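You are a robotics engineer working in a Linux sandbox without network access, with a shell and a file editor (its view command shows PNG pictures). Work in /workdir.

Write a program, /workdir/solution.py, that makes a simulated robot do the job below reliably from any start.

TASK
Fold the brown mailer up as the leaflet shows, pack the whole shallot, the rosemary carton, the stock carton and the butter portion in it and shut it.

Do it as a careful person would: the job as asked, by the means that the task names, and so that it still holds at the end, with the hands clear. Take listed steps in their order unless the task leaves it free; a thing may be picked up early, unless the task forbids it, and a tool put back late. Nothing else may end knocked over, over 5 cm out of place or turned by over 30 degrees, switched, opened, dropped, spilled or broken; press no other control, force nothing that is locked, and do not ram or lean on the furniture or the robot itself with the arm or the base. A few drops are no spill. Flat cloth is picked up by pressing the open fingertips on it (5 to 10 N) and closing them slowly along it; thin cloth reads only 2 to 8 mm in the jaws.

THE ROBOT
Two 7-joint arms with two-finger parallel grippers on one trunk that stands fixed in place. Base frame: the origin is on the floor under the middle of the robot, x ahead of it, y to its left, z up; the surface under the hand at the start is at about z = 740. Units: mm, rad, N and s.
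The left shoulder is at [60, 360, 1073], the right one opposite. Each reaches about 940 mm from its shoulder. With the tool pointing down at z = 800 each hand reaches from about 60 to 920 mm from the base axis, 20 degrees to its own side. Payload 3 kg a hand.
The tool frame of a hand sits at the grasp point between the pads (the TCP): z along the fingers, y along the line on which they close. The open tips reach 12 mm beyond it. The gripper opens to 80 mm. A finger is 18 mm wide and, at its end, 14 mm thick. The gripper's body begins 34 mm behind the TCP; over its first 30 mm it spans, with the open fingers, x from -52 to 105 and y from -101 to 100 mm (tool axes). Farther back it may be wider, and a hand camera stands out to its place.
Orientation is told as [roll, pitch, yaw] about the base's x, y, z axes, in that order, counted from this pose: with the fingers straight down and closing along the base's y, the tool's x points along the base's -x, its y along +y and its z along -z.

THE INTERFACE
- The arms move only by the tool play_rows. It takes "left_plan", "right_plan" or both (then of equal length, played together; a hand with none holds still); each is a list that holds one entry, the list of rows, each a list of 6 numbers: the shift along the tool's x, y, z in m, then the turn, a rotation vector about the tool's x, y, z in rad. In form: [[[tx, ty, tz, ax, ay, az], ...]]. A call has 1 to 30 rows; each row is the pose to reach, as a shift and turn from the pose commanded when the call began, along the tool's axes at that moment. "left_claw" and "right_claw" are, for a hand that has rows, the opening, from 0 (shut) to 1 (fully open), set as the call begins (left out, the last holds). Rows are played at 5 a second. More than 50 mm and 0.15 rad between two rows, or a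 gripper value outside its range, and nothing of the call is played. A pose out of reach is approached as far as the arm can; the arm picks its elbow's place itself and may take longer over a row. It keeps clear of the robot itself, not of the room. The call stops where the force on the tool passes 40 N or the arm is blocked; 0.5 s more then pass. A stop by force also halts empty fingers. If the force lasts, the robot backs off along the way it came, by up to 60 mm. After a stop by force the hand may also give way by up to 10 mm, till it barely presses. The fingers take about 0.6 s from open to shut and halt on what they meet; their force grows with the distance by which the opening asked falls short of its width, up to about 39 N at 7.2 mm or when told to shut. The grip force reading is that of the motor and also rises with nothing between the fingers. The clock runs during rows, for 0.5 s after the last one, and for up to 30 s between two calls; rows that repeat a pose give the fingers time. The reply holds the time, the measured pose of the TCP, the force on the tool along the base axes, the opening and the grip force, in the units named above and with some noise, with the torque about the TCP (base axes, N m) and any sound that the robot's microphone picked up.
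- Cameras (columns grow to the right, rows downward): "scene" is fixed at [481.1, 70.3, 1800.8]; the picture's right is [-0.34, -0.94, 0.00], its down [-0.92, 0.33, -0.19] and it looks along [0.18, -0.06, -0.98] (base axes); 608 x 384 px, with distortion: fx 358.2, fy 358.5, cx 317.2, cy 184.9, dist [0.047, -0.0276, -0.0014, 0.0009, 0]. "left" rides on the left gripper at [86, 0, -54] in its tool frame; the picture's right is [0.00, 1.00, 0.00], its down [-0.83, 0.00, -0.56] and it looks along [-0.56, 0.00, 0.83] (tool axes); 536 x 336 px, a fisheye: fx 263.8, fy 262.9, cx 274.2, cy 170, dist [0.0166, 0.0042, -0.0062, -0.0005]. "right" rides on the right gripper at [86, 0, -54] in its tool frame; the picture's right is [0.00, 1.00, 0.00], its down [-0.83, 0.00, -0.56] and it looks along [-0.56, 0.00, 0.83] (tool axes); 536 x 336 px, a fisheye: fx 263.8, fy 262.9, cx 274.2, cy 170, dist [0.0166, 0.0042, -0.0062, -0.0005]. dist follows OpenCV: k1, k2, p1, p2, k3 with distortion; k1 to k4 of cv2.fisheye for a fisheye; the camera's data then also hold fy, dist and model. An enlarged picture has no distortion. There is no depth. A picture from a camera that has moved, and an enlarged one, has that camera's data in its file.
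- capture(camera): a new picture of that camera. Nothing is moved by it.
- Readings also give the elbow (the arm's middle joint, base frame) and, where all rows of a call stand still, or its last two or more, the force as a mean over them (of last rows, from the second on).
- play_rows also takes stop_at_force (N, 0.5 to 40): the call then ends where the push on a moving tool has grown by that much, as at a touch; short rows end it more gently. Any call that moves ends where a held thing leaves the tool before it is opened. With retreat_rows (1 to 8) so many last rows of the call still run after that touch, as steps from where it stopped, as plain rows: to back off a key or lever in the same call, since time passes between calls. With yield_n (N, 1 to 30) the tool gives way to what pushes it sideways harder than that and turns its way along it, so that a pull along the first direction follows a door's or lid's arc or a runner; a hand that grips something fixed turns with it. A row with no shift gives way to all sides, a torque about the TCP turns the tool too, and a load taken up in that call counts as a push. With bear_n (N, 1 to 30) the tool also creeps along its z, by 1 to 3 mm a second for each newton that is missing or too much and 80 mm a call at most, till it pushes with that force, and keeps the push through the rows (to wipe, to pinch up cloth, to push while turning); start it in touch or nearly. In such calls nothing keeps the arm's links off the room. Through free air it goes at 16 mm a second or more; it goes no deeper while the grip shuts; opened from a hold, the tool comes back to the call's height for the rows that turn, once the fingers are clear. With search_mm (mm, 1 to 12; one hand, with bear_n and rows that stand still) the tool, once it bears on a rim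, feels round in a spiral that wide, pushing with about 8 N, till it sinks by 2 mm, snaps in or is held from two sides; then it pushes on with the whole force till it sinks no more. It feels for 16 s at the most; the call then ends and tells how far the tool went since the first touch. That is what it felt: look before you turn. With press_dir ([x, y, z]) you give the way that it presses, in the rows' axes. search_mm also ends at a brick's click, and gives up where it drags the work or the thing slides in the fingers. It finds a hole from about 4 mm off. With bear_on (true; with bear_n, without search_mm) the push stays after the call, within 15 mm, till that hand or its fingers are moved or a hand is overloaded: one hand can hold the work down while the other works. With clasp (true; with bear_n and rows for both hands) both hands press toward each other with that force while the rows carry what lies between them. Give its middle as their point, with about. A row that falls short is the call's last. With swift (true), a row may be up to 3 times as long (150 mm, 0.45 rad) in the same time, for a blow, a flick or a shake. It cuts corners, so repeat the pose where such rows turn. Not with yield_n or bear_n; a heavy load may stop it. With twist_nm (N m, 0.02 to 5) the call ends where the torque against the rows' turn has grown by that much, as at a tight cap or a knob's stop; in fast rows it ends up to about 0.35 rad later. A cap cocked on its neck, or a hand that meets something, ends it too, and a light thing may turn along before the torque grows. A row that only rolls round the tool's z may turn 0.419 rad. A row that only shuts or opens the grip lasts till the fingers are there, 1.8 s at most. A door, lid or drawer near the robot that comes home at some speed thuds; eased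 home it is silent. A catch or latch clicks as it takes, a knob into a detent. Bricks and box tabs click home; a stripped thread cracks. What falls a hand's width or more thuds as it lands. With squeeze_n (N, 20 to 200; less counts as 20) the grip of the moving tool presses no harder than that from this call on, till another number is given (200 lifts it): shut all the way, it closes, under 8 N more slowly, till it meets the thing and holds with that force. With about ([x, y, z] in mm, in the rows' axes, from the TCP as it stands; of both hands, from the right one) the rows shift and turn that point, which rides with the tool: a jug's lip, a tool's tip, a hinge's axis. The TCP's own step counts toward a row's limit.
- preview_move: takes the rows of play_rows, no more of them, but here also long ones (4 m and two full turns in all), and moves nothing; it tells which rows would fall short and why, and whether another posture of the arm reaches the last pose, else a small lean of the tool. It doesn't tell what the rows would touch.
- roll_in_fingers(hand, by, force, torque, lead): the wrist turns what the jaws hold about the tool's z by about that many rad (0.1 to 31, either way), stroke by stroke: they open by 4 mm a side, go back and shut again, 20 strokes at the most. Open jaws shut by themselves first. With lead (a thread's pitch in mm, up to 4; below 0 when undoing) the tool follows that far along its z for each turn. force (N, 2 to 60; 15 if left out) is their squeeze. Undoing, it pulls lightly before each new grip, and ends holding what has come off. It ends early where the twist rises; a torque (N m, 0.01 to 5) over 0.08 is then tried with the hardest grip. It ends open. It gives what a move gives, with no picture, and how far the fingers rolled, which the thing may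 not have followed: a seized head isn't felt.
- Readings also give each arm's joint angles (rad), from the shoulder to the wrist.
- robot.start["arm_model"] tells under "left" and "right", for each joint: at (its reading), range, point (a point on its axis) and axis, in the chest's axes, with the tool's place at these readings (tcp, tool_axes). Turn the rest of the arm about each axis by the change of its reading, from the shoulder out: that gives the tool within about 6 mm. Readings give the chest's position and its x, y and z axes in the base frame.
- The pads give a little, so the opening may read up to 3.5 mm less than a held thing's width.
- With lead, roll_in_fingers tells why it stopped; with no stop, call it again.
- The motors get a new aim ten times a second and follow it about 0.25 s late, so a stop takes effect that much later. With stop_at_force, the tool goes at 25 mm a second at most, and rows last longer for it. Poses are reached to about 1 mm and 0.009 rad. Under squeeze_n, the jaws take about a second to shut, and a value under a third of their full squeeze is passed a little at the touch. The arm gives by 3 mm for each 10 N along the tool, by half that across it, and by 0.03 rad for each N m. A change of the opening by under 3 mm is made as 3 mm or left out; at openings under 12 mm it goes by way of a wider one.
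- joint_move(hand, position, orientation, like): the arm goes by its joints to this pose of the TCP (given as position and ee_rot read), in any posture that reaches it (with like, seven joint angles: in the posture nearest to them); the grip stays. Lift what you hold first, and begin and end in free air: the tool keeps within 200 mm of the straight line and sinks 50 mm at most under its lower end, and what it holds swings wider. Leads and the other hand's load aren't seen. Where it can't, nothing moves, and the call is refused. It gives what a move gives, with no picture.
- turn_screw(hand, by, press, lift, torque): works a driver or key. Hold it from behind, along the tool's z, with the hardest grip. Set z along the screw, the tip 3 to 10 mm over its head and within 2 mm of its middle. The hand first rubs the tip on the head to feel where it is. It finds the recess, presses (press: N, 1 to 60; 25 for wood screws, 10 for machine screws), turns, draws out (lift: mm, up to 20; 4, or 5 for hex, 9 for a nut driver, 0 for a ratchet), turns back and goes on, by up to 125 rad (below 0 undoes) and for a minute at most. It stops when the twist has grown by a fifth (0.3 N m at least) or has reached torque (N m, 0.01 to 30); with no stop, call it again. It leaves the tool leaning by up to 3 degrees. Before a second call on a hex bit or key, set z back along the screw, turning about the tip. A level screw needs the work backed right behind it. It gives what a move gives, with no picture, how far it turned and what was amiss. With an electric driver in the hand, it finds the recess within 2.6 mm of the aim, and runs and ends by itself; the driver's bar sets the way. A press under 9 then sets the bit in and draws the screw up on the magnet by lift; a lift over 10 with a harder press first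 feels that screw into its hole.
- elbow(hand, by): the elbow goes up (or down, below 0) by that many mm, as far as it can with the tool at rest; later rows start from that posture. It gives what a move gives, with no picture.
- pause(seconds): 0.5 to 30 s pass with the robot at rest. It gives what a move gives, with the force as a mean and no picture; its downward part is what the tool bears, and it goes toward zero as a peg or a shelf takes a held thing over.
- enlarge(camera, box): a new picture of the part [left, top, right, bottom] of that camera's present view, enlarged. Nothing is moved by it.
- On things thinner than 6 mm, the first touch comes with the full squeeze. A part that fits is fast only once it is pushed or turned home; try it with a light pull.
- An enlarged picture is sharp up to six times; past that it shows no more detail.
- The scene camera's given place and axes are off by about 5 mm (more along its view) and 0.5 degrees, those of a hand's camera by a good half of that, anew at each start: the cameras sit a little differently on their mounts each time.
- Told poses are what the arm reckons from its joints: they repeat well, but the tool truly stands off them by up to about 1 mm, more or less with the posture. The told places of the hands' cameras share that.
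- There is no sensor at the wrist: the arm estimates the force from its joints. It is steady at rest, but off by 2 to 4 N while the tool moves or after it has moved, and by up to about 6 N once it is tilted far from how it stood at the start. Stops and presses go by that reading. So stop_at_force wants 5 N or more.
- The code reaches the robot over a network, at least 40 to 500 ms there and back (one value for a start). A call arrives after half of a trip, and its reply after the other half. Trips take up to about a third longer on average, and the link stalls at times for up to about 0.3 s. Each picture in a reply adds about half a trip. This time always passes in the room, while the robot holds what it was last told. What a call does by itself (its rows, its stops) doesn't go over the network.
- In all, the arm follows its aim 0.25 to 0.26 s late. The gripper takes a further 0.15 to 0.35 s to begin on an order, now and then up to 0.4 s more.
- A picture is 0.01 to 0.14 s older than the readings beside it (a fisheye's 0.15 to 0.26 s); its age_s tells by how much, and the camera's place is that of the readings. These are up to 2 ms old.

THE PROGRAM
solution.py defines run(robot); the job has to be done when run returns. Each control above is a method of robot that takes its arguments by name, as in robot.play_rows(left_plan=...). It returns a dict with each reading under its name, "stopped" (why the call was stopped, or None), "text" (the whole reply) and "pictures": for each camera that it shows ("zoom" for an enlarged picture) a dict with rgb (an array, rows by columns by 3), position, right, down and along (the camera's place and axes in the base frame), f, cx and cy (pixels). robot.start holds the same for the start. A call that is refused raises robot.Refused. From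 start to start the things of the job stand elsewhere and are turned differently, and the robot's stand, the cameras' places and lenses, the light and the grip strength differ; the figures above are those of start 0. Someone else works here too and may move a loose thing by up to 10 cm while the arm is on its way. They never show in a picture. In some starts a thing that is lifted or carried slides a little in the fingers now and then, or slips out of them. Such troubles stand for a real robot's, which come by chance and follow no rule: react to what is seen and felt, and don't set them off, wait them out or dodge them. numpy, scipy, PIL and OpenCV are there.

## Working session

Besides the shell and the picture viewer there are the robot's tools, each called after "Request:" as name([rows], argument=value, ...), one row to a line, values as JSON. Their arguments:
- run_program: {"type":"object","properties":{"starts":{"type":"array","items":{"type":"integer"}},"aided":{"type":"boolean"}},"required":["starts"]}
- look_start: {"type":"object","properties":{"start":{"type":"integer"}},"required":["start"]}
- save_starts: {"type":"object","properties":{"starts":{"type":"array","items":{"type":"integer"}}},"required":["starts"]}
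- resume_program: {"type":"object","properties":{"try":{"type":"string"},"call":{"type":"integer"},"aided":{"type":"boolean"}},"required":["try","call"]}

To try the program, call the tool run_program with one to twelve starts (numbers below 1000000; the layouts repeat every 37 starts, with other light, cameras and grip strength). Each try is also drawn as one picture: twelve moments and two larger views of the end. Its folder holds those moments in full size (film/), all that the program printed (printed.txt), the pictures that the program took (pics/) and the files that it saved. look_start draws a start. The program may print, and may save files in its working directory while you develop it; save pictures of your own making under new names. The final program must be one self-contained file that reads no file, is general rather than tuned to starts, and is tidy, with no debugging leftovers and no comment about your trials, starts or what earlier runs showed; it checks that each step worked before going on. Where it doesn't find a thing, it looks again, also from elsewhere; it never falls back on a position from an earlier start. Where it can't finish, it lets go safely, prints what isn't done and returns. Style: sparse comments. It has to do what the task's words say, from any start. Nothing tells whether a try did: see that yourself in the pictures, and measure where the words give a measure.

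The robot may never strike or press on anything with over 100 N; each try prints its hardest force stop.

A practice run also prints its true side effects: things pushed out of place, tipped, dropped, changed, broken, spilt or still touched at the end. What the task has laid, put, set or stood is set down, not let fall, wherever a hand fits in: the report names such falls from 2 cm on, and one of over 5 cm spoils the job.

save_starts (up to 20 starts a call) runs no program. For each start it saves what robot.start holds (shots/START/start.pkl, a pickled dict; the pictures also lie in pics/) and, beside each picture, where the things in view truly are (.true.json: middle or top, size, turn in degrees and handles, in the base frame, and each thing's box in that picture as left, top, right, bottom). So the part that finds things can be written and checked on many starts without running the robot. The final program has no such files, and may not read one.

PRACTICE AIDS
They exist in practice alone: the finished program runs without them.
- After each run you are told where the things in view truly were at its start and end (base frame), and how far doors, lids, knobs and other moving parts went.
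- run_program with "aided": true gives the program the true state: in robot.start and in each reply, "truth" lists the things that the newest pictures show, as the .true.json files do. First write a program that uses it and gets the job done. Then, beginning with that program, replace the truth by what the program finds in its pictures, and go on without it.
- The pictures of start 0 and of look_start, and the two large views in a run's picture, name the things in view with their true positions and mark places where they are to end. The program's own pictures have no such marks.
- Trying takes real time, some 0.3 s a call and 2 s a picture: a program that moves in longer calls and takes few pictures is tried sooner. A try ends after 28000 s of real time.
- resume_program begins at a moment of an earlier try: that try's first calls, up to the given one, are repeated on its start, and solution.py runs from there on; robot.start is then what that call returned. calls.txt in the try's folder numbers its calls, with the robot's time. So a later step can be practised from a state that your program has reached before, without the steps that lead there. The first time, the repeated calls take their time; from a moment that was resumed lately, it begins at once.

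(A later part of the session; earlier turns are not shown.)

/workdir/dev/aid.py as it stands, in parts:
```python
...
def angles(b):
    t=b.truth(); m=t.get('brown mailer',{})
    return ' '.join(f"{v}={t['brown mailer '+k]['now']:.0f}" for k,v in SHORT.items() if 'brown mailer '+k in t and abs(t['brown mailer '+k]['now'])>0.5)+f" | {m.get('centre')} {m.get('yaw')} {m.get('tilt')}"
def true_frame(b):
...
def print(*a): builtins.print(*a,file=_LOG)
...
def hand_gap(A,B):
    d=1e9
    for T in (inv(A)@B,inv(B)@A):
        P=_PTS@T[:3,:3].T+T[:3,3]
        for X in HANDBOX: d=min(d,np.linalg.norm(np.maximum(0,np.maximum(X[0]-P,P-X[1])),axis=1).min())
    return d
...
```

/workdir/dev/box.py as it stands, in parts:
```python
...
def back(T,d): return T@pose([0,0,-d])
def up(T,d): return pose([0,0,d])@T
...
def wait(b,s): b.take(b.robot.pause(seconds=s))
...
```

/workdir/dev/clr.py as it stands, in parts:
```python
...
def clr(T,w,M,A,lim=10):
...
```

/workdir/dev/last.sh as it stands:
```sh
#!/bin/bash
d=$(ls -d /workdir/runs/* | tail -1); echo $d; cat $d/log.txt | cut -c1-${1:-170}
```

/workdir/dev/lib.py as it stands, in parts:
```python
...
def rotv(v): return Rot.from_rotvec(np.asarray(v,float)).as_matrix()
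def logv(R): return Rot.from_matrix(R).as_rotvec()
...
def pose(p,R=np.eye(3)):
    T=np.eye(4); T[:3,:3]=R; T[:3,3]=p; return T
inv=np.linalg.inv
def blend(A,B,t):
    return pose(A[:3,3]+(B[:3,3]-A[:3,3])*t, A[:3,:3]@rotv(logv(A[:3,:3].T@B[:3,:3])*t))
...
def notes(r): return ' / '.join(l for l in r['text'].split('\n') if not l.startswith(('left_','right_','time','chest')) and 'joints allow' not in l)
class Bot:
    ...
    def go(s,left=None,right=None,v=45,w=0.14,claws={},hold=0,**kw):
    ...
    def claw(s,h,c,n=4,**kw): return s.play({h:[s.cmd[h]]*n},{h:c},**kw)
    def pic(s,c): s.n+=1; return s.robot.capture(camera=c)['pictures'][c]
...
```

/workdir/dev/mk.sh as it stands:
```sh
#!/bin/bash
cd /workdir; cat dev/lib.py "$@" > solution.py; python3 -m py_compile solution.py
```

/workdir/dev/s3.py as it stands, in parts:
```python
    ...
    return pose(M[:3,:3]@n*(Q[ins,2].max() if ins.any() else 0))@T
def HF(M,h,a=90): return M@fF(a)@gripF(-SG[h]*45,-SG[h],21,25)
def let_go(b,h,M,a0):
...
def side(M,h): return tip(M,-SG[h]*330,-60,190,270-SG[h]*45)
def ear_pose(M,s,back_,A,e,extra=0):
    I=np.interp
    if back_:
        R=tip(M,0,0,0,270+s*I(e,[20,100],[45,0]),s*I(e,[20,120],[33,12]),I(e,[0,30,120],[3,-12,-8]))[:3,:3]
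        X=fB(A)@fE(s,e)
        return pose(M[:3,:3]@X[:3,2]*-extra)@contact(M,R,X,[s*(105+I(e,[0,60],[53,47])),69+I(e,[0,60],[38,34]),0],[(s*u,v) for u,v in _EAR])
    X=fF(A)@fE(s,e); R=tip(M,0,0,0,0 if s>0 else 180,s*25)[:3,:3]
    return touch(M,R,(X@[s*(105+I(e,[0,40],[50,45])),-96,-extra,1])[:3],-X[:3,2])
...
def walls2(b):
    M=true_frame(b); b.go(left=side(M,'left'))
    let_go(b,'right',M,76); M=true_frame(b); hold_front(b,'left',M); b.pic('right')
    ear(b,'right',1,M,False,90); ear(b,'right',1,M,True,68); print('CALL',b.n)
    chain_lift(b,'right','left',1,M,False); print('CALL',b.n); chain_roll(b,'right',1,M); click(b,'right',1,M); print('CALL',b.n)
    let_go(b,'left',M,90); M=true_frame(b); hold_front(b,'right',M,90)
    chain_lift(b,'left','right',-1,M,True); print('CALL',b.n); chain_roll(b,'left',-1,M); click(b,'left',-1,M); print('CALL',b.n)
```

```bash
cd /workdir; cat dev/clr.py dev/off.py dev/util.py dev/pics.py; sed -n 1,40p dev/s1.py; dev/last.sh 220; ls runs | tail -5
```

```text
def _rect(a,b,c,d): return [(a,c),(b,c),(b,d),(a,d)]
_EAR=[(105,72),(169,72),(169,114),(145,127),(105,130)]
_WING=[(97,133.5),(107,136),(124.5,150),(140,172.5),(150.3,191),(150.3,239.5),(97,258)]
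def panels(A):
    g=lambda k:A.get(k,0); F=fF(g('F')); B=fB(g('B')); L=B@fL(g('lid'))
    P={'base':(np.eye(4),_rect(-108,108,-69,69)),'F':(F,_rect(-105,105,-132,-69)),'B':(B,_rect(-105,105,69,132.2)),'lid':(L,_rect(-97,97,132.2,266.6)),
       'tuck':(L@fT(g('tuck')),[(-92,266.6),(92,266.6),(92,305),(86,317),(72,323),(-72,323),(-86,317),(-92,305)])}
    for s,n in ((-1,'L'),(1,'R')):
        m=lambda Q,sv=1:[(s*u,sv*v) for u,v in Q]; O=fO(s,g(n+'O'))
        P[n+'Fe']=(F@fE(s,g(n+'Fe')),m(_EAR,-1)); P[n+'Be']=(B@fE(s,g(n+'Be')),m(_EAR)); P[n+'W']=(L@fW(s,g(n+'W')),m(_WING))
        P[n+'O']=(O,m(_rect(108.2,171.3,-70,70))); P[n+'I']=(O@fI(s,g(n+'T'),g(n+'I')),m([(178,-66),(239,-63),(239,63),(178,66)]))
    return P
def _grid(x0,x1,y0,y1,z0,z1,d=7):
    ax=[np.linspace(a,b,max(2,int(abs(b-a)/d)+1)) for a,b in ((x0,x1),(y0,y1),(z0,z1))]
    G=np.stack(np.meshgrid(*ax,indexing='ij'),-1); m=np.ones(G.shape[:3],bool); m[1:-1,1:-1,1:-1]=False
    return G[m]
def _cyl(r,z0,z1): return np.array([[r*c_(a),r*s_(a),z] for a in range(0,360,12) for z in np.arange(z0,z1+1,10)])
_k=np.arange(120)+.5; _S=np.c_[np.sqrt(1-(1-_k/60)**2)*np.cos(_k*2.4),np.sqrt(1-(1-_k/60)**2)*np.sin(_k*2.4),1-_k/60]
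_FIX={'body':np.r_[_grid(-17,17,-103,103,-50,-34),_grid(-24,24,-103,103,-112,-50)],'bbox':_grid(-52,-28,-16,16,-85,-44),'cam':np.r_[_S*21+[94,0,-66],_grid(24,80,-8,8,-100,-72)],'l7':np.r_[_cyl(45,-260,-105),_grid(-30,30,-92,92,-165,-115,12)]}
def hand_parts(w):
    t=_grid(-9,9,0,13.5,-6,12,4.5); f=np.array([[x,y+(-6-z)*0.66,z] for x in (-9,0,9) for y in (2,13.5) for z in np.arange(-25,-5,4.)]+[[x,y,z] for x in(-9,9) for y in (8,26) for z in (-29,-34)])
    both=lambda Q:np.r_[Q+[0,w/2,0],(Q+[0,w/2,0])*[1,-1,1]]
    return dict(_FIX,tip=both(t),fing=both(f))
def _pdist(Q,poly):
    poly=np.array(poly,float); a=poly; e=np.roll(poly,-1,0)-a; d=Q[:,None,:2]-a
    t=np.clip((d*e).sum(-1)/(e*e).sum(-1),0,1); D=np.linalg.norm(d-t[...,None]*e,axis=-1).min(1)
    cr=e[:,0]*d[...,1]-e[:,1]*d[...,0]; D[(cr>=0).all(1)|(cr<=0).all(1)]=0
    return np.hypot(D,Q[:,2]-1.6)-1.6
def clr(T,w,M,A,lim=10):
    X=inv(M)@T; out={}; PN=panels(A)
    for pn,Q in hand_parts(w).items():
        Q=Q@X[:3,:3].T+X[:3,3]
        if Q[:,2].min()<lim: out[pn+'-table']=round(Q[:,2].min())
        for k,(F,poly) in PN.items():
            I=inv(F); d=_pdist(Q@I[:3,:3].T+I[:3,3],poly).min()
            if d<lim: out[pn+'-'+k]=round(d)
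    return out
import sys,builtins
for f in ('lib','aid','box','s2','s3','clr'): exec(open(f'/workdir/dev/{f}.py').read().replace("open('log.txt','w',buffering=1)","sys.stdout"))
M=mframe(500,0,-90)
import numpy as np, cv2, json, pickle, glob
from PIL import Image
def project(c, P):
    P=np.asarray(P,float); d=P-np.asarray(c['position'])
    x=d@np.asarray(c['right']); y=d@np.asarray(c['down']); z=d@np.asarray(c['along'])
    m=c.get('model'); f=c['f']; fy=c.get('fy',f)
    if m=='fisheye':
        r=np.hypot(x,y); th=np.arctan2(r,z); k=c['dist']; t2=th*th
        s=th*(1+t2*(k[0]+t2*(k[1]+t2*(k[2]+t2*k[3]))))/np.maximum(r,1e-9)
        u,v=x*s,y*s
    else:
        z=np.maximum(z,1e-6); u,v=x/z,y/z
        if m=='radial':
            k1,k2,p1,p2,k3=c['dist']; r2=np.minimum(u*u+v*v,2.0); s=1+r2*(k1+r2*(k2+r2*k3))
            u,v=u*s+2*p1*u*v+p2*(r2+2*u*u), v*s+p1*(r2+2*v*v)+2*p2*u*v
    return np.stack([f*u+c['cx'],fy*v+c['cy']],-1)
def loadpic(path):
    c=json.load(open(path.replace('.png','.json'))); c['rgb']=np.array(Image.open(path).convert('RGB')); return c
def truth(i):
    d={}
    for c in ['scene','left','right']:
        for t in json.load(open(f'/workdir/shots/{i}/pics/000_{c}.true.json'))['things']: d[t['name']]=t
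    return d
def topview(c,x0,x1,y0,y1,res,z=743):
    X,Y=np.meshgrid(np.arange(x1,x0,-res),np.arange(y1,y0,-res),indexing='ij')
    uv=project(c,np.stack([X,Y,np.full_like(X,z,dtype=float)],-1)).astype(np.float32)
    return cv2.remap(c['rgb'],uv[...,0],uv[...,1],cv2.INTER_CUBIC)
import sys; sys.path.insert(0,'/workdir/dev')
from util import *; from montage import *
import os
d=sorted(glob.glob('/workdir/runs/*'))[-1]
a=sys.argv[1:]
if a and a[0].startswith('r'): d=glob.glob('/workdir/runs/'+a.pop(0)[1:]+'*')[0]
L=[p for p in sorted(glob.glob(d+'/pics/*.png')) if not os.path.basename(p).startswith('000')]
cols=int(a[0]) if a else 3; sc=float(a[1]) if len(a)>1 else 1.0
if len(a)>2: L=eval('L'+a[2]) if ':' in a[2] else [L[i] for i in eval(a[2])]
ims=[]
for p in L:
    c=loadpic(p); im=c['rgb']
    if c['down'][2]>0.1: im=im[::-1,::-1]
    ims.append(np.clip(im*min(2.0,230/np.percentile(im,98)),0,255).astype(np.uint8))
montage(ims,cols,'/workdir/view/a.png',sc,[os.path.basename(p) for p in L]); print(len(L))
def ang(b,k): return b.truth().get('brown mailer '+k,{}).get('now',np.nan)
def wait(b,s): b.take(b.robot.pause(seconds=s))
def front_wall(b,P,H):
    M=true_frame(b); U=-30
    b.go(**{P:tip(M,U,-160,120,0),H:tip(M,U,15,120,90,0,25)},claws={P:0,H:1})
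    b.go(**{H:tip(M,U,15,12,90,0,25,(9,0,12))})
    b.go(**{H:tip(M,U,15,3.2-10,90,0,25,(9,0,12))},v=4,hold=2)
    T=lambda v,z,l=0: tip(M,U,v,z,0,0,-l,at=(0,-13.5,12))
    M=true_frame(b)
    b.go(**{P:[T(-140,15),T(-136,3),T(-135,0)]},v=8,hold=1)
    b.go(**{P:T(-129,0)},v=2,hold=1)
    b.go(**{P:[T(-69-(60-min(a,6)*0.3)*c_(a),63*s_(a)) for a in range(2,41,2)]},hold=1); st2(b,'lift',M)
    b.go(**{P:[T(-150,45),T(-142,20),T(-140,4)]},v=10,hold=1)
    def path(a):
        l=np.clip((a-15)*0.75,0,30); e=12; push=2
        d=np.array([-c_(a),s_(a)]); n=np.array([-s_(a),-c_(a)]); C=np.array([-69,1.6])+63*d+1.6*n
        p=C-e*(np.array([-s_(l),c_(l)]) if 90-a>l else d)+[push,0]
        return T(p[0],p[1],l)
    M=true_frame(b)
    b.go(**{P:[path(a) for a in range(15,96,4)]},hold=1); st2(b,'up',M); wait(b,10)
    b.go(**{P:[path(a) for a in (85,75,65)]+[T(-145,55,30),T(-145,110,20)]},v=15); st2(b,'away',M)
    b.go(**{H:[tip(M,U,15,20,90,0,25,(9,0,12)),tip(M,U,200,150,90)]})
def chain(B,d,f,s,off=1.6):
    p=np.array([69,1.6])+63.2*np.array([c_(B),s_(B)])+134.4*np.array([c_(B+d),s_(B+d)]); a=B+d+f
    return p+s*np.array([c_(a),s_(a)])+off*np.array([s_(a),-c_(a)])
def lid_lift(b,F,B):
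    M=true_frame(b)
    T=lambda v,z: tip(M,0,v,z,0,at=(0,13.5,12))
    b.go(**{F:tip(M,0,-20,110,-90),B:T(335,60)},claws={F:1,B:0})
    b.go(**{F:tip(M,0,-20,10,-90),B:T(330,10)})
    b.go(**{F:tip(M,0,-20,3.2-8,-90),B:T(327,0)},v=4,hold=2); st2(b,'hold',M)
    M=true_frame(b)
    b.go(**{B:T(321,0)},v=2,hold=1); st2(b,'edge',M)
    R=lambda a: 251.5-min(a,2)*0.5-(a/30)**2*8
    b.go(**{B:[T(69+R(a)*c_(a),R(a)*s_(a)) for a in np.r_[0.5:3:0.5,3:34:1.5]]},hold=1); st2(b,'lift',M)
    wait(b,8)
    b.go(**{B:[T(69+R(a)*c_(a),R(a)*s_(a)) for a in (27,22,17)]+[T(345,75)]},v=15,hold=1); st2(b,'free',M)
def lid_raise(b,F,B):
    M=true_frame(b)
    T=lambda v,z,l: tip(M,0,v,z,90,0,l,at=(-9,0,12))
/workdir/runs/054_start5
9 hold l(-45 -68 55) F(-5 -5 18) w2.9 F=91 B=69 LFe=80 LBe=82  c(1 -0 2) y-0 t0 
12 e45 r(153 -50 35) F(-2 -1 -2) w0.0 F=91 LFe=80 RFe=44 LBe=82  c(1 -0 2) y-0 t0 
13 e90 r(119 -26 35) F(1 -1 -2) w0.0 F=90 LFe=80 RFe=92 LBe=82  c(1 1 2) y-0 t0 
14 e135 r(90 -27 34) F(0 1 -0) w0.0 F=90 B=69 LFe=80 RFe=138 LBe=82  c(1 1 2) y-0 t0 
16 off l(-44 -68 55) F(-4 -4 16) w2.9 r(205 -39 85) F(-2 1 -1) w0.0 F=90 LFe=80 RFe=82 LBe=82  c(1 1 2) y-0 t0 
18 e45 r(156 58 48) F(-0 2 -1) w0.0 F=90 LFe=80 RFe=82 LBe=82 RBe=36  c(1 1 2) y-0 t0 
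GAP 0
19 e90 r(126 35 56) F(5 2 -1) w0.0 F=89 LFe=80 RFe=82 LBe=82 RBe=77 LO=1 RW=24  c(-10 12 7) y8 t4 
GAP 0
20 e135 r(93 41 55) F(20 3 -2) w0.0 F=87 B=75 LFe=80 RFe=82 RBe=101 LO=1 RW=67  c(-15 10 2) y7 t0 
GAP 0
22 off l(-44 -67 52) F(-2 -2 11) w3.1 r(206 48 101) F(-2 -0 -1) w0.0 F=89 LFe=80 RFe=82 LBe=82 RBe=59 RW=38  c(-2 4 1) y3 t0 
CALL 22
ABORT 24 stops so far: 1, the hardest at 40 N / stopped in row 8 (right hand): the force on the tool passed its limit at 40 N (the readings are from after the stop); the commanded pose is now the measured one
050_start5
051_start5
052_start5
053_start5
054_start5
```

View /workdir/start0/pics/000_scene.png

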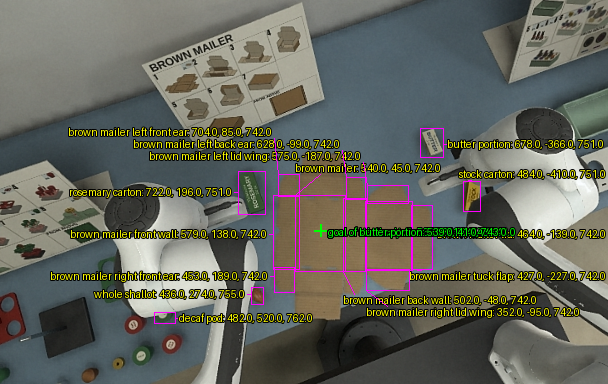

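```bash
cd /workdir; cat runs/053_start5/log.txt | cut -c1-200; cat > /tmp/t.py <<'E'
exec(open('/workdir/dev/off.py').read())
np.set_printoptions(precision=2,suppress=True)
for e in (0,45,90,135):
    for s,h in ((-1,'right'),(1,'left')):
        T=ear_pose(M,s,True,68,e); X=inv(M)@T
        print(e,s,X[:3,3],X[:3,0],X[:3,2],hand_gap(T,up(HF(M,h),-7)),clr(T,0,M,dict(F=90,B=68,**{('L' if s<0 else 'R')+'Be':e}),6))
E
python3 /tmp/t.py
```

```text
6 hold r(46 -68 55) F(-1 -2 19) w2.9 F=90 B=66  c(2 1 1) y0 t0 
9 e45 l(-154 -49 39) F(1 -1 -0) w0.0 F=90 B=66 LFe=44  c(-0 0 2) y0 t0 
10 e90 l(-120 -24 40) F(0 2 0) w0.0 F=90 B=66 LFe=90  c(-0 0 2) y0 t0 
11 e135 l(-90 -25 40) F(1 2 1) w0.0 F=90 B=66 LFe=135  c(-0 0 2) y0 t0 
13 off l(-206 -37 89) F(4 2 0) w0.0 r(44 -69 54) F(-1 -1 17) w2.9 F=90 B=66 LFe=80  c(-0 0 2) y0 t0 
15 e45 l(-157 61 53) F(3 2 1) w0.0 F=90 B=78 LFe=80 LBe=37  c(-0 0 2) y0 t0 
16 e90 l(-125 38 63) F(1 2 1) w0.0 F=90 B=75 LFe=80 LBe=89  c(-0 0 2) y0 t0 
17 e135 l(-86 42 63) F(1 -1 2) w0.0 F=90 B=73 LFe=80 LBe=140  c(-0 0 1) y0 t0 
19 off l(-207 52 107) F(2 1 0) w0.0 r(44 -69 54) F(-1 -1 16) w2.9 F=90 LFe=80 LBe=82  c(-0 0 1) y0 t0 
CALL 20
GAP 0
SHORT left 85 0.05 left hand out of reach, approached as far as the arm can: row 9 (row 9: the arm would meet the other arm; short by 16.0 mm and 0.052 rad)
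ABORT 21 left hand out of reach, approached as far as the arm can: row 9 (row 9: the arm would meet the other arm; short by 16.0 mm and 0.052 rad)
0 -1 [-164.53  103.16   39.07] [-0.6  -0.72 -0.35] [ 0.54 -0.05 -0.84] 149.3707577787036 {'tip-LBe': 0, 'fing-LBe': 3}
0 1 [164.53 103.16  39.07] [ 0.6  -0.72 -0.35] [-0.54 -0.05 -0.84] 83.01921525753552 {'tip-RBe': 0, 'fing-RBe': 3}
45 -1 [-156.55   58.9    52.91] [-0.42 -0.82 -0.4 ] [ 0.46  0.19 -0.87] 117.85519303937589 {'tip-LBe': 0, 'fing-LBe': 2}
45 1 [156.55  58.9   52.91] [ 0.42 -0.82 -0.4 ] [-0.46  0.19 -0.87] 48.33027619443389 {'tip-RBe': 0, 'fing-RBe': 2}
90 -1 [-123.75   36.25   61.97] [-0.07 -0.98 -0.19] [ 0.31  0.16 -0.94] 72.55194378378964 {'tip-LBe': 0}
90 1 [123.75  36.25  61.97] [ 0.07 -0.98 -0.19] [-0.31  0.16 -0.94] 0.0 {'tip-RBe': 0}
135 -1 [-85.21  39.11  61.3 ] [ 0.01 -0.99 -0.14] [ 0.21  0.14 -0.97] 34.86603814954012 {'tip-LBe': 0}
135 1 [85.21 39.11 61.3 ] [-0.01 -0.99 -0.14] [-0.21  0.14 -0.97] 0.0 {'tip-RBe': 0}
```

```bash
cd /workdir; sed -i 's/gripF(-SG\[h\]\*45,-SG\[h\],21,25)/gripF(-SG[h]*45,-SG[h],21,-25*SG[h])/' dev/s3.py; cat > dev/m.py <<'E'
def main(b):
    M=true_frame(b); b.cmd['right']=up(HF(M,'right'),-7)
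    walls2(b); b.pic('scene')
E
dev/mk.sh dev/aid.py dev/box.py dev/clr.py dev/s2.py dev/s3.py dev/m.py
```

```text
(no output)
```

Request:
resume_program(try="053_start5", call=86, aided=true)

```text
start 5: the program crashed; ended at 538 s after 100 calls; force stops 0; side effects: kit box front is still touched; picture: runs/055_start5/film.png
truly, at the start (base frame, mm): brown mailer middle [613.0, 9.0, 742.0], turned -172.0 degrees; whole shallot middle [640.0, 304.0, 755.0], turned -166.0 degrees; brown mailer inside top [614.0, 5.0, 743.0], turned -172.0 degrees; rosemary carton middle [480.0, 249.0, 751.0], turned -50.0 degrees; stock carton middle [588.0, -419.0, 751.0], turned 68.0 degrees; butter portion middle [448.0, -336.0, 751.0], turned 58.0 degrees; brown mailer right lid wing middle [523.0, -208.0, 742.0], turned to 0.0 degrees (shut 90.0, open 0.0); brown mailer front wall middle [599.0, 108.0, 742.0], turned to -0.0 degrees (shut 90.0, open 0.0); brown mailer lid middle [642.0, -189.0, 742.0], turned to -0.0 degrees (shut 90.0, open 0.0); brown mailer tuck flap middle [655.0, -283.0, 742.0], turned to 0.0 degrees (shut 90.0, open 0.0); brown mailer left front ear middle [734.0, 126.0, 742.0], turned to -0.0 degrees (shut 90.0, open 0.0); brown mailer right back ear middle [493.0, -109.0, 742.0], turned to -0.0 degrees (shut 90.0, open 0.0); brown mailer right front ear middle [465.0, 88.0, 742.0], turned to -0.0 degrees (shut 90.0, open 0.0); brown mailer back wall middle [628.0, -91.0, 742.0], turned to 0.0 degrees (shut 90.0, open 0.0); brown mailer left outer wall middle [752.0, 29.0, 742.0], turned to 0.0 degrees (shut 90.0, open 0.0); brown mailer right outer wall middle [475.0, -11.0, 742.0], turned to 0.0 degrees (shut 90.0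, open 0.0)
truly, at the end (base frame, mm): brown mailer middle [500.0, -2.0, 742.0], turned -90.0 degrees; brown mailer inside top [504.0, -2.0, 743.0], turned -90.0 degrees; rosemary carton middle [541.0, 389.0, 751.0], turned 0.0 degrees; stock carton middle [588.0, -419.0, 751.0], turned 68.0 degrees; butter portion middle [439.0, -410.0, 751.0], turned 0.0 degrees; brown mailer front wall middle [431.0, -2.0, 773.0], turned to 89.8 degrees (shut 90.0, open 0.0); brown mailer left inner wall middle [500.0, 207.0, 742.0], turned to -0.4 degrees (shut 90.0, open 0.0); brown mailer left wall top middle [500.0, 173.0, 742.0], turned to -0.3 degrees (shut 90.0, open 0.0); brown mailer right inner wall middle [500.0, -103.0, 774.0], turned to 92.0 degrees (shut 90.0, open 0.0); brown mailer right wall top middle [500.0, -107.0, 805.0], turned to 87.4 degrees (shut 90.0, open 0.0); brown mailer right outer wall middle [500.0, -111.0, 773.0], turned to 89.6 degrees (shut 90.0, open 0.0); brown mailer left outer wall middle [500.0, 138.0, 742.0], turned to 0.4 degrees (shut 90.0, open 0.0); brown mailer left front ear middle [461.0, 109.0, 772.0], turned to 79.3 degrees (shut 90.0, open 0.0); brown mailer left back ear middle [539.0, 107.0, 773.0], turned to 81.7 degrees (shut 90.0, open 0.0); brown mailer right back ear middle [539.0, -107.0, 773.0], turned to 89.6 degrees (shut 90.0, open 0.0); brown mailer left lid wing middle [574.0, 119.0, 874.0], turned to 0.0 degrees (shut 90.0, open 0.0)
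truly, parts that move: brown mailer right lid wing turns from 90 (shut) to 0 (open) degrees: 0 at the start, 0 to 96.4 on the way, 44.9 at the end; brown mailer front wall turns from 90 (shut) to 0 (open) degrees: -0 at the start, -0 to 90.5 on the way, 89.8 at the end; brown mailer lid turns from 90 (shut) to 0 (open) degrees: -0 at the start, -0.5 to -0 on the way, -0.5 at the end; brown mailer tuck flap turns from 90 (shut) to 0 (open) degrees: 0 at the start, 0 to 0 on the way, -0 at the end; brown mailer left front ear turns from 90 (shut) to 0 (open) degrees: -0 at the start, -0 to 79.7 on the way, 79.3 at the end; brown mailer right back ear turns from 90 (shut) to 0 (open) degrees: -0 at the start, -0 to 116.5 on the way, 89.6 at the end; brown mailer right front ear turns from 90 (shut) to 0 (open) degrees: -0 at the start, -0 to 138.5 on the way, 89.6 at the end; brown mailer back wall turns from 90 (shut) to 0 (open) degrees: 0 at the start, 0 to 87.7 on the way, 87.7 at the end
Traceback (most recent call last):
  File "solution.py", line 119, in run
    try: main(b)
         ~~~~^^^
  File "solution.py", line 351, in main
    walls2(b); b.pic('scene')
    ~~~~~~^^^
  File "solution.py", line 348, in walls2
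    chain_lift(b,'left','right',-1,M,True); print('CALL',b.n); chain_roll(b,'left',-1,M); click(b,'left',-1,M); print('CALL',b.n)
                                                               ~~~~~~~~~~^^^^^^^^^^^^^^^
  File "solution.py", line 318, in chain_roll
    b.go(**{w:path(a)},v=1.5,hold=1)
    ~~~~^^^^^^^^^^^^^^^^^^^^^^^^^^^^
  File "solution.py", line 54, in go
    r=s.play({h:rows[h][i:i+30] for h in W},claws if i==0 else {},**kw)
  File "solution.py", line 112, in _checked
    r=_play(s,plans,claws,**kw)
  File "solution.py", line 35, in play
    r=s.take(s.robot.play_rows(**a))
             ~~~~~~~~~~~~~~~~~^^^^^
Refused: row 1 steps farther than a row can; nothing moved
```

```bash
cd /workdir; dev/last.sh 200
```

```text
/workdir/runs/055_start5
9 hold l(-45 -68 56) F(1 -0 19) w2.9 F=90 B=69 LFe=80 LBe=82  c(2 0 2) y-0 t0 
12 e45 r(152 -50 39) F(-1 -1 -1) w0.0 F=90 LFe=80 RFe=46 LBe=82  c(2 0 2) y-0 t0 
13 e90 r(118 -25 39) F(0 -1 -1) w0.0 F=90 LFe=80 RFe=96 LBe=82  c(2 0 2) y-0 t0 
14 e135 r(89 -26 39) F(1 1 -1) w0.0 F=90 B=69 LFe=80 RFe=138 LBe=82  c(2 0 2) y-0 t0 
16 off l(-45 -68 56) F(1 -0 19) w2.9 r(204 -38 89) F(-3 0 -1) w0.0 F=90 LFe=80 RFe=82 LBe=82  c(2 0 2) y-0 t0 
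18 e45 r(155 59 52) F(1 1 -2) w0.0 F=90 LFe=80 RFe=82 LBe=82 RBe=36 RW=1  c(1 1 3) y-0 t1 
19 e90 r(123 35 60) F(3 1 0) w0.0 F=89 LFe=80 RFe=82 LBe=82 RBe=80 LO=1 RW=36  c(-9 11 6) y6 t4 
20 e135 r(83 38 61) F(0 -0 1) w0.0 F=85 B=75 LFe=80 RFe=82 RBe=116 LO=1 RW=96  c(-9 11 1) y6 t0 
22 off l(-46 -67 55) F(-1 2 15) w4.6 r(205 49 106) F(-3 -0 -0) w0.0 F=85 LFe=80 RFe=82 LBe=82 RBe=69 LO=1 RW=56  c(-8 10 2) y6 t0 
CALL 22
26 edge l(-46 -86 95) F(-0 1 -0) w2.9 r(275 -5 20) F(5 2 -2) w46.9 F=55 LFe=80 RFe=82 LBe=82 RBe=68 RO=1  c(-1 -4 23) y-0 t17 
27 down l(-48 -79 56) F(-6 -2 4) w2.9 r(265 -4 37) F(6 3 1) w46.4 F=80 LFe=80 RFe=82 LBe=82 RBe=68 RO=5 RT=13 RI=12  c(-3 -1 3) y-0 t1 
28 press l(-48 -69 55) F(-8 -2 17) w2.9 r(265 -4 37) F(6 3 1) w46.4 F=90 B=69 LFe=80 RFe=82 LBe=82 RO=4 RT=13 RI=13  c(-2 -1 1) y-0 t0 
29 a50 r(213 -5 94) F(1 1 -1) w47.7 F=90 LFe=80 RFe=83 LBe=82 RBe=68 RO=21 RT=50 RI=14 RW=56  c(-2 -1 1) y-0 t0 
30 a90 r(143 -6 120) F(0 2 0) w47.7 F=90 LFe=80 RFe=88 LBe=82 RBe=76 RO=59 RT=55 RI=12 RW=56  c(-1 0 2) y-0 t0 
31 a116 r(97 -5 106) F(-0 1 2) w48.0 F=90 LFe=80 RFe=89 LBe=82 RBe=96 RO=85 RT=56 RI=13 RW=56  c(-1 0 1) y-0 t0 
CALL 31
33 r84 r(87 -5 91) F(-2 0 8) w48.3 F=90 B=69 LFe=80 RFe=90 RBe=105 RO=90 RT=36 RI=46 RW=56  c(-1 0 1) y-0 t0 
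34 r90 0 r(87 -5 86) F(0 0 13) w47.9 F=90 B=70 LFe=80 RFe=93 RBe=106 RO=91 RT=30 RI=57 RW=56  c(-1 0 1) y-0 t0 
36 r95 1 r(86 -5 83) F(-1 -1 12) w48.0 F=90 B=72 LFe=80 RFe=102 RBe=108 RO=91 RT=30 RI=62 RW=56  c(-1 0 1) y-0 t0 
39 r100 2 r(86 -5 80) F(0 -0 13) w47.9 F=90 B=75 LFe=80 RFe=108 RBe=109 RO=91 RT=32 RI=62 RW=56  c(-1 0 1) y-0 t0 
42 r105 2 r(86 -5 76) F(-1 1 13) w48.1 F=90 B=78 LFe=79 RFe=107 RBe=110 RO=91 RT=36 RI=63 RW=56  c(-1 0 1) y-0 t0 
44 r110 1 r(87 -5 73) F(-1 0 15) w48.1 F=90 B=81 LFe=79 RFe=108 RBe=110 RO=91 RT=38 RI=66 RW=56  c(-1 0 1) y-0 t0 
46 r115 1 r(88 -5 69) F(-1 1 12) w48.1 F=90 B=83 LFe=79 RFe=103 RBe=108 RO=91 RT=38 RI=72 RW=56  c(-1 0 1) y-0 t0 
47 r120 0 r(89 -5 67) F(-1 0 14) w48.1 F=90 B=84 LFe=79 RFe=101 RBe=106 RO=91 RT=37 RI=76 RW=56  c(-1 0 1) y-0 t0 
48 r125 0 r(92 -6 58) F(-2 0 3) w48.0 F=90 B=83 LFe=79 RFe=90 RBe=89 RO=88 RT=52 RI=76 RW=56  c(-1 0 1) y-0 t0 
49 r130 0 r(93 -6 55) F(-2 2 2) w48.1 F=90 B=82 LFe=79 RFe=89 RBe=89 RO=86 RT=55 RI=77 RW=56  c(-1 0 1) y-0 t0 
50 r135 0 r(95 -6 52) F(-4 2 2) w48.4 F=90 B=82 LFe=79 RFe=89 RBe=89 RO=87 RT=53 RI=82 RW=56  c(-1 0 1) y-0 t0 
51 W36 r(100 -6 45) F(-4 -0 2) w36.8 F=90 B=82 LFe=79 RFe=90 RBe=89 RO=88 RT=54 RI=97 RW=56  c(-0 0 1) y-0 t0 
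52 W26 r(101 -5 42) F(-2 -0 2) w26.2 F=90 B=82 LFe=79 RFe=90 RBe=90 RO=89 RT=54 RI=108 RW=56  c(-0 0 1) y-0 t0 
53 W18 r(102 -5 39) F(-3 0 2) w18.8 F=90 B=83 LFe=79 RFe=90 RBe=90 RO=90 RT=55 RI=114 RW=56  c(-0 0 1) y-0 t0 
55 W9 r(104 -5 36) F(1 0 0) w9.8 F=90 LFe=79 RFe=90 LBe=82 RBe=90 RO=90 RT=58 RI=121 RW=54  c(-0 0 2) y-0 t0 
56 z13 r(104 -5 35) F(6 -5 28) w10.2 F=90 LFe=79 RFe=90 LBe=82 RBe=90 RO=90 RT=66 RI=112 RW=54  c(-0 0 1) y-0 t0 
57   w r(104 -5 35) F(6 -5 26) w10.3 F=90 LFe=79 RFe=90 LBe=82 RBe=90 RO=90 RT=69 RI=110 RW=54  c(-0 1 1) y-0 t0 
58   w r(104 -4 34) F(6 -6 26) w10.3 F=90 B=84 LFe=79 RFe=90 RBe=90 RO=90 RT=69 RI=110 RW=54  c(-0 1 1) y-0 t0 
59   w r(104 -4 34) F(6 -5 26) w10.3 F=90 B=84 LFe=79 RFe=90 RBe=90 RO=90 RT=69 RI=110 RW=54  c(-0 1 1) y-0 t0 
60   w r(103 -4 34) F(6 -5 28) w10.3 F=90 B=84 LFe=79 RFe=90 RBe=90 RO=90 RT=69 RI=110 RW=54  c(-0 1 1) y-0 t0 
62 W8 r(104 -6 36) F(1 -0 0) w9.2 F=90 LFe=79 RFe=90 LBe=82 RBe=90 RO=90 RT=64 RI=116 RW=54  c(-0 1 2) y-0 t0 
63 z13 r(104 -5 34) F(6 -6 26) w10.0 F=90 LFe=79 RFe=90 LBe=82 RBe=90 RO=90 RT=69 RI=110 RW=54  c(-1 1 1) y-0 t0 
64   w r(103 -5 34) F(5 -6 25) w10.0 F=90 LFe=79 RFe=90 LBe=82 RBe=90 RO=90 RT=69 RI=110 RW=54  c(-1 1 1) y-0 t0 
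65   w r(103 -5 34) F(5 -5 25) w10.0 F=90 LFe=79 RFe=90 LBe=82 RBe=90 RO=90 RT=69 RI=110 RW=54  c(-1 1 1) y-0 t0 
66   w r(103 -4 34) F(5 -4 25) w10.0 F=90 LFe=79 RFe=90 LBe=82 RBe=90 RO=90 RT=69 RI=110 RW=54  c(-1 1 1) y-0 t0 
67   w r(103 -4 34) F(5 -4 25) w10.0 F=90 LFe=79 RFe=90 LBe=82 RBe=90 RO=90 RT=69 RI=110 RW=54  c(-1 1 1) y-0 t0 
69 W7 r(104 -5 36) F(1 -2 1) w9.2 F=90 LFe=79 RFe=90 LBe=82 RBe=90 RO=90 RT=63 RI=116 RW=54  c(-1 1 1) y-0 t0 
70 z13 r(104 -5 34) F(5 -5 26) w9.3 F=90 LFe=79 RFe=90 LBe=82 RBe=90 RO=90 RT=70 RI=110 RW=54  c(-1 1 1) y-0 t0 
71   w r(104 -5 34) F(4 -4 21) w9.4 F=90 LFe=79 RFe=90 LBe=82 RBe=90 RO=90 RT=78 RI=103 RW=54  c(-1 1 1) y-0 t0 
72   w r(103 -4 33) F(3 -3 21) w9.4 F=90 LFe=79 RFe=90 LBe=82 RBe=90 RO=90 RT=80 RI=100 RW=49  c(-1 1 1) y-0 t0 heard: click, click
74 set r(103 -4 32) F(3 -4 27) w9.4 F=90 LFe=79 RFe=90 LBe=82 RBe=90 RO=90 RT=88 RI=92 RW=48  c(-1 2 1) y-0 t0 
77 done r(328 -60 201) F(-1 2 -0) w28.5 F=90 B=87 LFe=79 RFe=90 LBe=82 RO=90 RT=88 RI=92  c(-1 1 2) y-0 t0 
CALL 77
SHORT left 222 0.79 left hand out of reach, approached as far as the arm can: row 5 (row 5: joint 6, 7 at its end (1 is at the shoulder); short by 28.0 mm and 0.105 rad)
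85 hold r(43 -70 54) F(1 -0 17) w2.9 F=90 B=88 LFe=79 RFe=90 LBe=82 RBe=90 RO=90 RT=87 RI=92  c(-0 -1 1) y0 t0 
SHORT left 143 0.81 left hand out of reach, approached as far as the arm can: row 7 (row 7: joint 5, 6 at its end (1 is at the shoulder); short by 16.0 mm and 0.122 rad)
90 edge l(-274 -5 21) F(2 1 -1) w47.9 r(43 -70 78) F(-1 1 -1) w2.9 F=89 B=88 RFe=90 RBe=90 LO=-4 RO=90 LT=-1 RT=87 LI=-1 RI=92  c(-0 -1 23) y0 t1 
91 down l(-263 -5 37) F(1 0 -2) w47.9 r(44 -69 56) F(-2 0 0) w2.9 F=89 B=88 RFe=90 RBe=90 RO=90 RT=87 RI=92  c(-0 -1 2) y0 t0 
92 press l(-263 -5 37) F(1 -0 -2) w47.9 r(43 -69 54) F(1 -1 16) w2.9 F=90 B=88 RFe=90 RBe=90 RO=90 RT=87 RI=92  c(-0 0 1) y0 t0 
SHORT left 54 0.14 left hand out of reach, approached as far as the arm can: row 5 (row 5: joint 1, 6 at its end (1 is at the shoulder); short by 6.0 mm and 0.017 rad)
93 a50 l(-252 -6 56) F(0 1 0) w47.9 F=90 LFe=79 RFe=90 RBe=90 RO=90 RT=87 RI=92  c(-0 0 1) y0 t0 left hand out of reach, approached as far as the arm can: row 5 (row 5: joint 1, 6 at its 
SHORT left 118 0.14 left hand out of reach, approached as far as the arm can: row 2 (row 2: joint 1, 6 at its end (1 is at the shoulder); short by 6.0 mm and 0.017 rad)
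94 a90 l(-247 -7 59) F(0 1 -1) w47.9 F=90 LFe=79 RFe=90 RBe=90 RO=90 RT=87 RI=92  c(-0 0 1) y0 t0 left hand out of reach, approached as far as the arm can: row 2 (row 2: joint 1, 6 at its 
SHORT left 145 0.14 left hand out of reach, approached as far as the arm can: row 3 (row 3: joint 1, 6 at its end (1 is at the shoulder); short by 7.0 mm and 0.017 rad)
95 a116 l(-238 -9 63) F(0 -0 -2) w47.9 F=90 LFe=79 RFe=90 RBe=90 RO=90 RT=87 RI=92  c(-0 0 1) y0 t0 left hand out of reach, approached as far as the arm can: row 3 (row 3: joint 1, 6 at its 
CALL 95
SHORT left 144 0.14 left hand out of reach, approached as far as the arm can: row 1 (row 1: joint 1, 6 at its end (1 is at the shoulder); short by 31.0 mm and 0.035 rad)
97 r84 l(-232 -10 64) F(1 -1 1) w47.9 F=90 LFe=79 RFe=90 RBe=90 RO=90 RT=87 RI=92  c(-0 0 1) y0 t0 left hand out of reach, approached as far as the arm can: row 1 (row 1: joint 1, 6 at its 
SHORT left 36 0.04 left hand out of reach, approached as far as the arm can: row 8 (row 8: joint 1, 6 at its end (1 is at the shoulder); short by 3.0 mm and 0.017 rad)
SHORT left 77 0.09 left hand out of reach, approached as far as the arm can: row 1 (row 1: joint 1, 6 at its end (1 is at the shoulder); short by 33.0 mm and 0.035 rad)
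```

View /workdir/runs/055_start5/film.png

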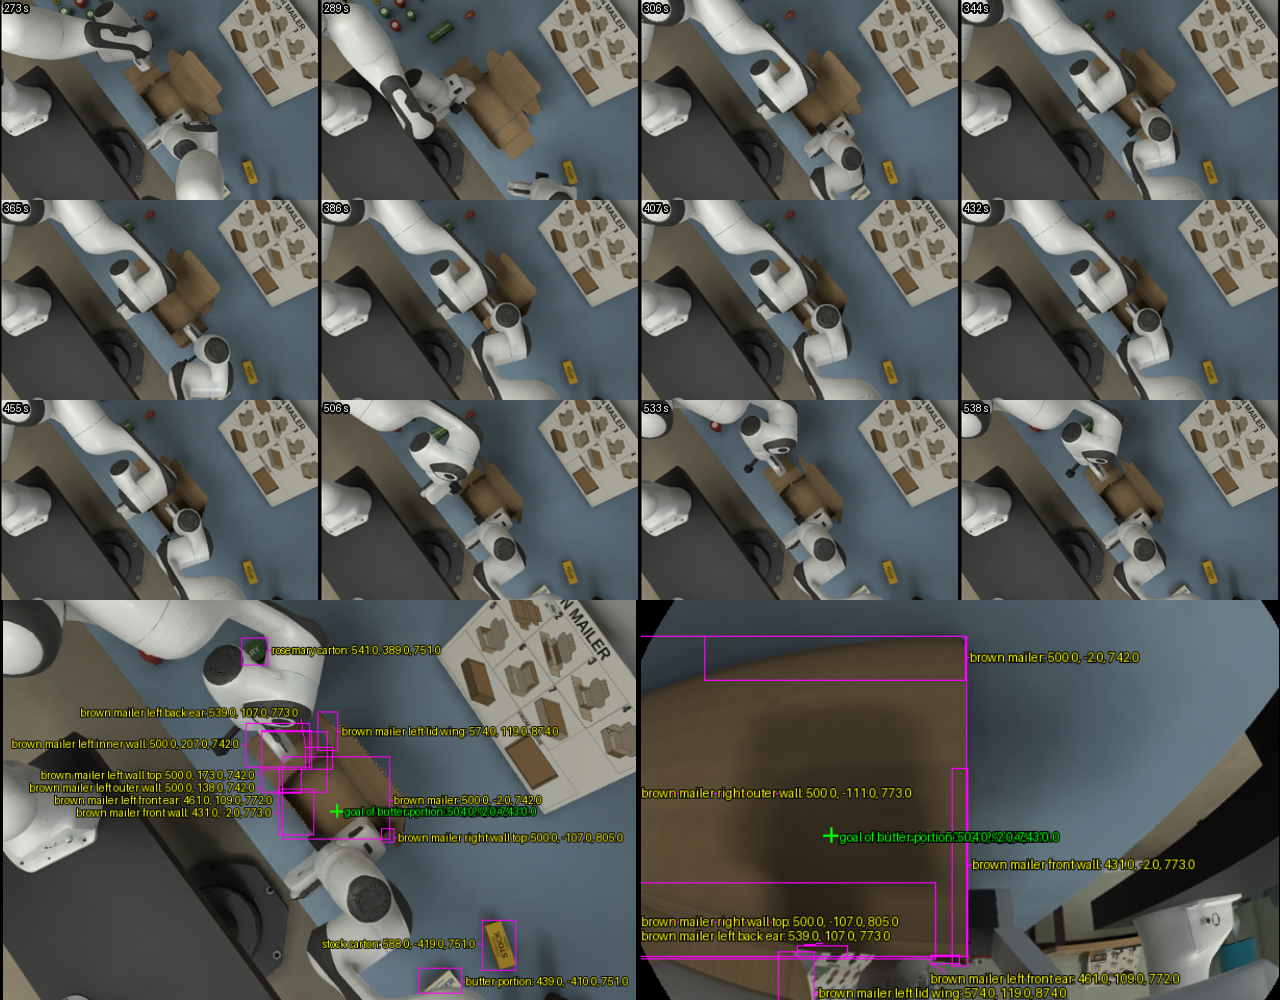

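```bash
cd /workdir; ls runs/055_start5 runs/055_start5/film; sed -n 84,112p runs/055_start5/calls.txt | cut -c1-150; python3 - <<'E'
import pickle,numpy as np
np.set_printoptions(precision=2,suppress=True)
for i in (0,5,13,20,35):
    s=pickle.load(open(f'shots/{i}/start.pkl','rb')); print(i,s['chest position'],s['chest axes'],s['left_position'],s['left_joint angles'])
m=s['arm_model']; print(m.keys() if isinstance(m,dict) else m)
for h in ('left','right'):
    print(h,{k:v for k,v in m[h].items() if k!='joints'})
    for j in m[h].get('joints',[]): print(j)
E
```

```text
runs/055_start5:
calls.txt
film
film.png
log.txt
pics
printed.txt
solution.py

runs/055_start5/film:
00_273s.png
01_289s.png
02_306s.png
03_344s.png
04_365s.png
05_386s.png
06_407s.png
07_432s.png
08_455s.png
09_506s.png
10_533s.png
11_538s.png
84 269.2 s pause
85 272.8 s play_rows
86 275.3 s play_rows
87 276.5 s play_rows
88 279.3 s play_rows
89 281.1 s play_rows
90 285.2 s play_rows
91 289.0 s play_rows
92 290.8 s play_rows
93 293.0 s play_rows
94 294.5 s play_rows
95 296.4 s play_rows
96 296.7 s capture
97 300.8 s play_rows
98 303.4 s play_rows
99 305.8 s play_rows
100 308.0 s play_rows
101 318.8 s pause
102 322.3 s play_rows
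103 325.6 s play_rows
104 328.6 s play_rows
105 330.9 s play_rows
106 333.2 s play_rows
107 344.2 s pause
108 347.7 s play_rows
109 350.4 s play_rows
110 352.8 s play_rows
111 353.1 s capture
112 355.4 s play_rows
0 [-0.0, -0.0, 1073.1] [[1.0, 0.0, 0.0], [0.0, 1.0, 0.0], [0.0, 0.0, 1.0]] [615.2, 275.4, 1075.6] [0.089, 0.038, 0.063, 2.009, -0.003, 1.094, 0.152]
5 [-0.0, 0.1, 1072.9] [[1.0, 0.0004, 0.0], [-0.0004, 1.0, 0.0], [0.0, 0.0, 1.0]] [598.7, 184.1, 1030.0] [0.204, 0.098, 0.113, 2.056, -0.014, 0.988, 0.328]
13 [0.1, 0.1, 1073.1] [[1.0, 0.0004, 0.0], [-0.0004, 1.0, 0.0], [0.0, 0.0, 1.0]] [519.8, 155.6, 1012.5] [0.33, -0.061, 0.087, 2.302, 0.007, 0.899, 0.414]
20 [-0.1, 0.0, 1073.0] [[1.0, 0.0004, 0.0], [-0.0004, 1.0, 0.0], [0.0, 0.0, 1.0]] [643.9, 169.2, 1056.9] [0.232, 0.211, 0.091, 1.831, -0.021, 1.1, 0.33]
35 [0.0, 0.0, 1073.1] [[1.0, 0.0004, 0.0], [-0.0004, 1.0, 0.0], [0.0, 0.0, 1.0]] [625.1, 182.6, 998.9] [0.202, 0.208, 0.108, 1.995, -0.028, 0.941, 0.323]
dict_keys(['left', 'right'])
left {'at': [0.20211, 0.207, 0.10734, 1.99456, -0.02723, 0.94143, 0.32306], 'range': [[-2.86234, 2.86234], [-1.72788, 1.72788], [-2.86234, 2.86234], [0.10472, 3.03687], [-2.86234, 2.86234], [-0.57596, 3.12414], [-3.64774, 2.07694]], 'point': [[60.0, 360.0, 0.0], [60.0, 360.0, 0.0], [123.6, 347.0, 309.3], [200.5, 322.2, 292.4], [541.6, 210.3, 133.0], [541.6, 210.3, 133.0], [625.0, 182.4, 26.0]], 'axis': [[0.0, 0.0, -1.0], [0.2007, 0.9796, 0.0], [-0.2013, 0.0413, -0.9787], [0.3023, 0.953, -0.022], [-0.7665, 0.2568, 0.5887], [0.3177, 0.9482, 0.0001], [0.0001, -0.0001, 1.0]], 'slides': [False, False, False, False, False, False, False], 'tcp': [625.0, 182.4, -74.0], 'tool_axes': [[-1.0, 0.0001, 0.0001], [0.0001, 1.0, 0.0001], [-0.0001, 0.0001, -1.0]]}
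right {'at': [0.085, -0.14032, 0.07697, 2.34188, 0.01326, 0.93986, 0.15341], 'range': [[-2.86234, 2.86234], [-1.72788, 1.72788], [-2.86234, 2.86234], [0.10472, 3.03687], [-2.86234, 2.86234], [-0.57596, 3.12414], [-3.64774, 2.07694]], 'point': [[60.0, -360.0, 0.0], [60.0, -360.0, 0.0], [16.0, -363.8, 312.9], [96.6, -350.5, 324.4], [450.9, -294.6, 164.4], [450.9, -294.6, 164.4], [537.9, -281.2, 57.4]], 'axis': [[0.0, 0.0, 1.0], [-0.0849, 0.9964, 0.0], [-0.1394, -0.0119, 0.9902], [-0.1605, 0.987, -0.0108], [0.7979, 0.1233, -0.59], [-0.1529, 0.9883, -0.0001], [0.0, -0.0001, -1.0]], 'slides': [False, False, False, False, False, False, False], 'tcp': [537.9, -281.2, -42.6], 'tool_axes': [[-1.0, 0.0, 0.0], [0.0, 1.0, -0.0001], [0.0, -0.0001, -1.0]]}
```

```bash
cd /workdir; cat > dev/kin.py <<'E'
class Arm:
    def __init__(s,start,h):
        m=start['arm_model'][h]; s.q0=np.array(m['at']); s.lim=np.array(m['range']); s.p=np.array(m['point'],float); s.a=np.array(m['axis'],float)
        s.C=pose(start['chest position'],np.array(start['chest axes']).T); s.T0=pose(m['tcp'],np.array(m['tool_axes']).T)
        u,_,v=np.linalg.svd(s.T0[:3,:3]); s.T0[:3,:3]=u@v; s.a/=np.linalg.norm(s.a,axis=1)[:,None]
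    def fk(s,q):
        X=s.C; P=[]; A=[]
        for p,a,d in zip(s.p,s.a,q-s.q0):
            P.append(X[:3,:3]@p+X[:3,3]); A.append(X[:3,:3]@a); R=rotv(a*d); X=X@pose(p-R@p,R)
        return X@s.T0,np.array(P),np.array(A)
    def ik(s,T,q,pull=None,n=60):
        q=np.array(q,float)
        for i in range(n):
            X,P,A=s.fk(q); e=np.r_[(T[:3,3]-X[:3,3])/300,logv(T[:3,:3]@X[:3,:3].T)]
            J=np.r_[np.cross(A,X[:3,3]-P).T/300,A.T]; Ji=J.T@inv(J@J.T+1e-4*np.eye(6)); d=Ji@e
            if pull is not None and i<n-10: d+=0.3*(np.eye(7)-Ji@J)@(pull-q)
            elif np.abs(e).max()<1e-4: break
            q=np.clip(q+d/max(1,np.abs(d).max()/0.3),s.lim[:,0],s.lim[:,1])
        return q,np.abs(e).max()
E
cat >> dev/aid.py <<'E'
import json
_TR=open('trace.jsonl','w',buffering=1)
def _take(s,r):
    s.n+=1; s.r.update(r)
    _TR.write(json.dumps(dict({k:v for k,v in s.r.items() if k.startswith(('left_','right_','time'))},n=s.n,ang=angles(s),note=notes(s.r)))+'\n'); return r
Bot.take=_take
E
cat > dev/tr.py <<'E'
import sys,json,glob,numpy as np
a=sys.argv[1:]; d=sorted(glob.glob('/workdir/runs/*'))[-1]
if a and a[0].startswith('r') and a[0][1].isdigit(): d=glob.glob('/workdir/runs/'+a.pop(0)[1:]+'*')[0]
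h=a[0]; lo,hi=int(a[1]),int(a[2]); st=int(a[3]) if len(a)>3 else 1
for l in open(d+'/trace.jsonl'):
    r=json.loads(l)
    if lo<=r['n']<=hi and (r['n']-lo)%st==0: print(r['n'],round(r['time']),np.round(r[h+'_position']).astype(int).tolist(),'q',np.round(np.degrees(r[h+'_joint angles'])).astype(int).tolist(),'el',np.round(r[h+'_elbow']).astype(int).tolist(),'F',np.round(r[h+'_wrist_force']).astype(int).tolist(),r['note'][:60])
E
cat > dev/m.py <<'E'
def main(b):
    M=true_frame(b); b.cmd['left']=up(HF(M,'left'),-7); wait(b,0.5); h='left'
    b.go(**{h:[HF(M,h),HF(M,h,90)]},v=4); b.claw(h,0.3,3); b.go(**{h:[back(HF(M,h,90),100)]})
    A,B=b.cmd[h],side(M,h)
    for t in (.25,.5,.75,1): b.go(left=blend(A,B,t))
E
dev/mk.sh dev/aid.py dev/box.py dev/clr.py dev/s2.py dev/s3.py dev/m.py
```

```text
(no output)
```

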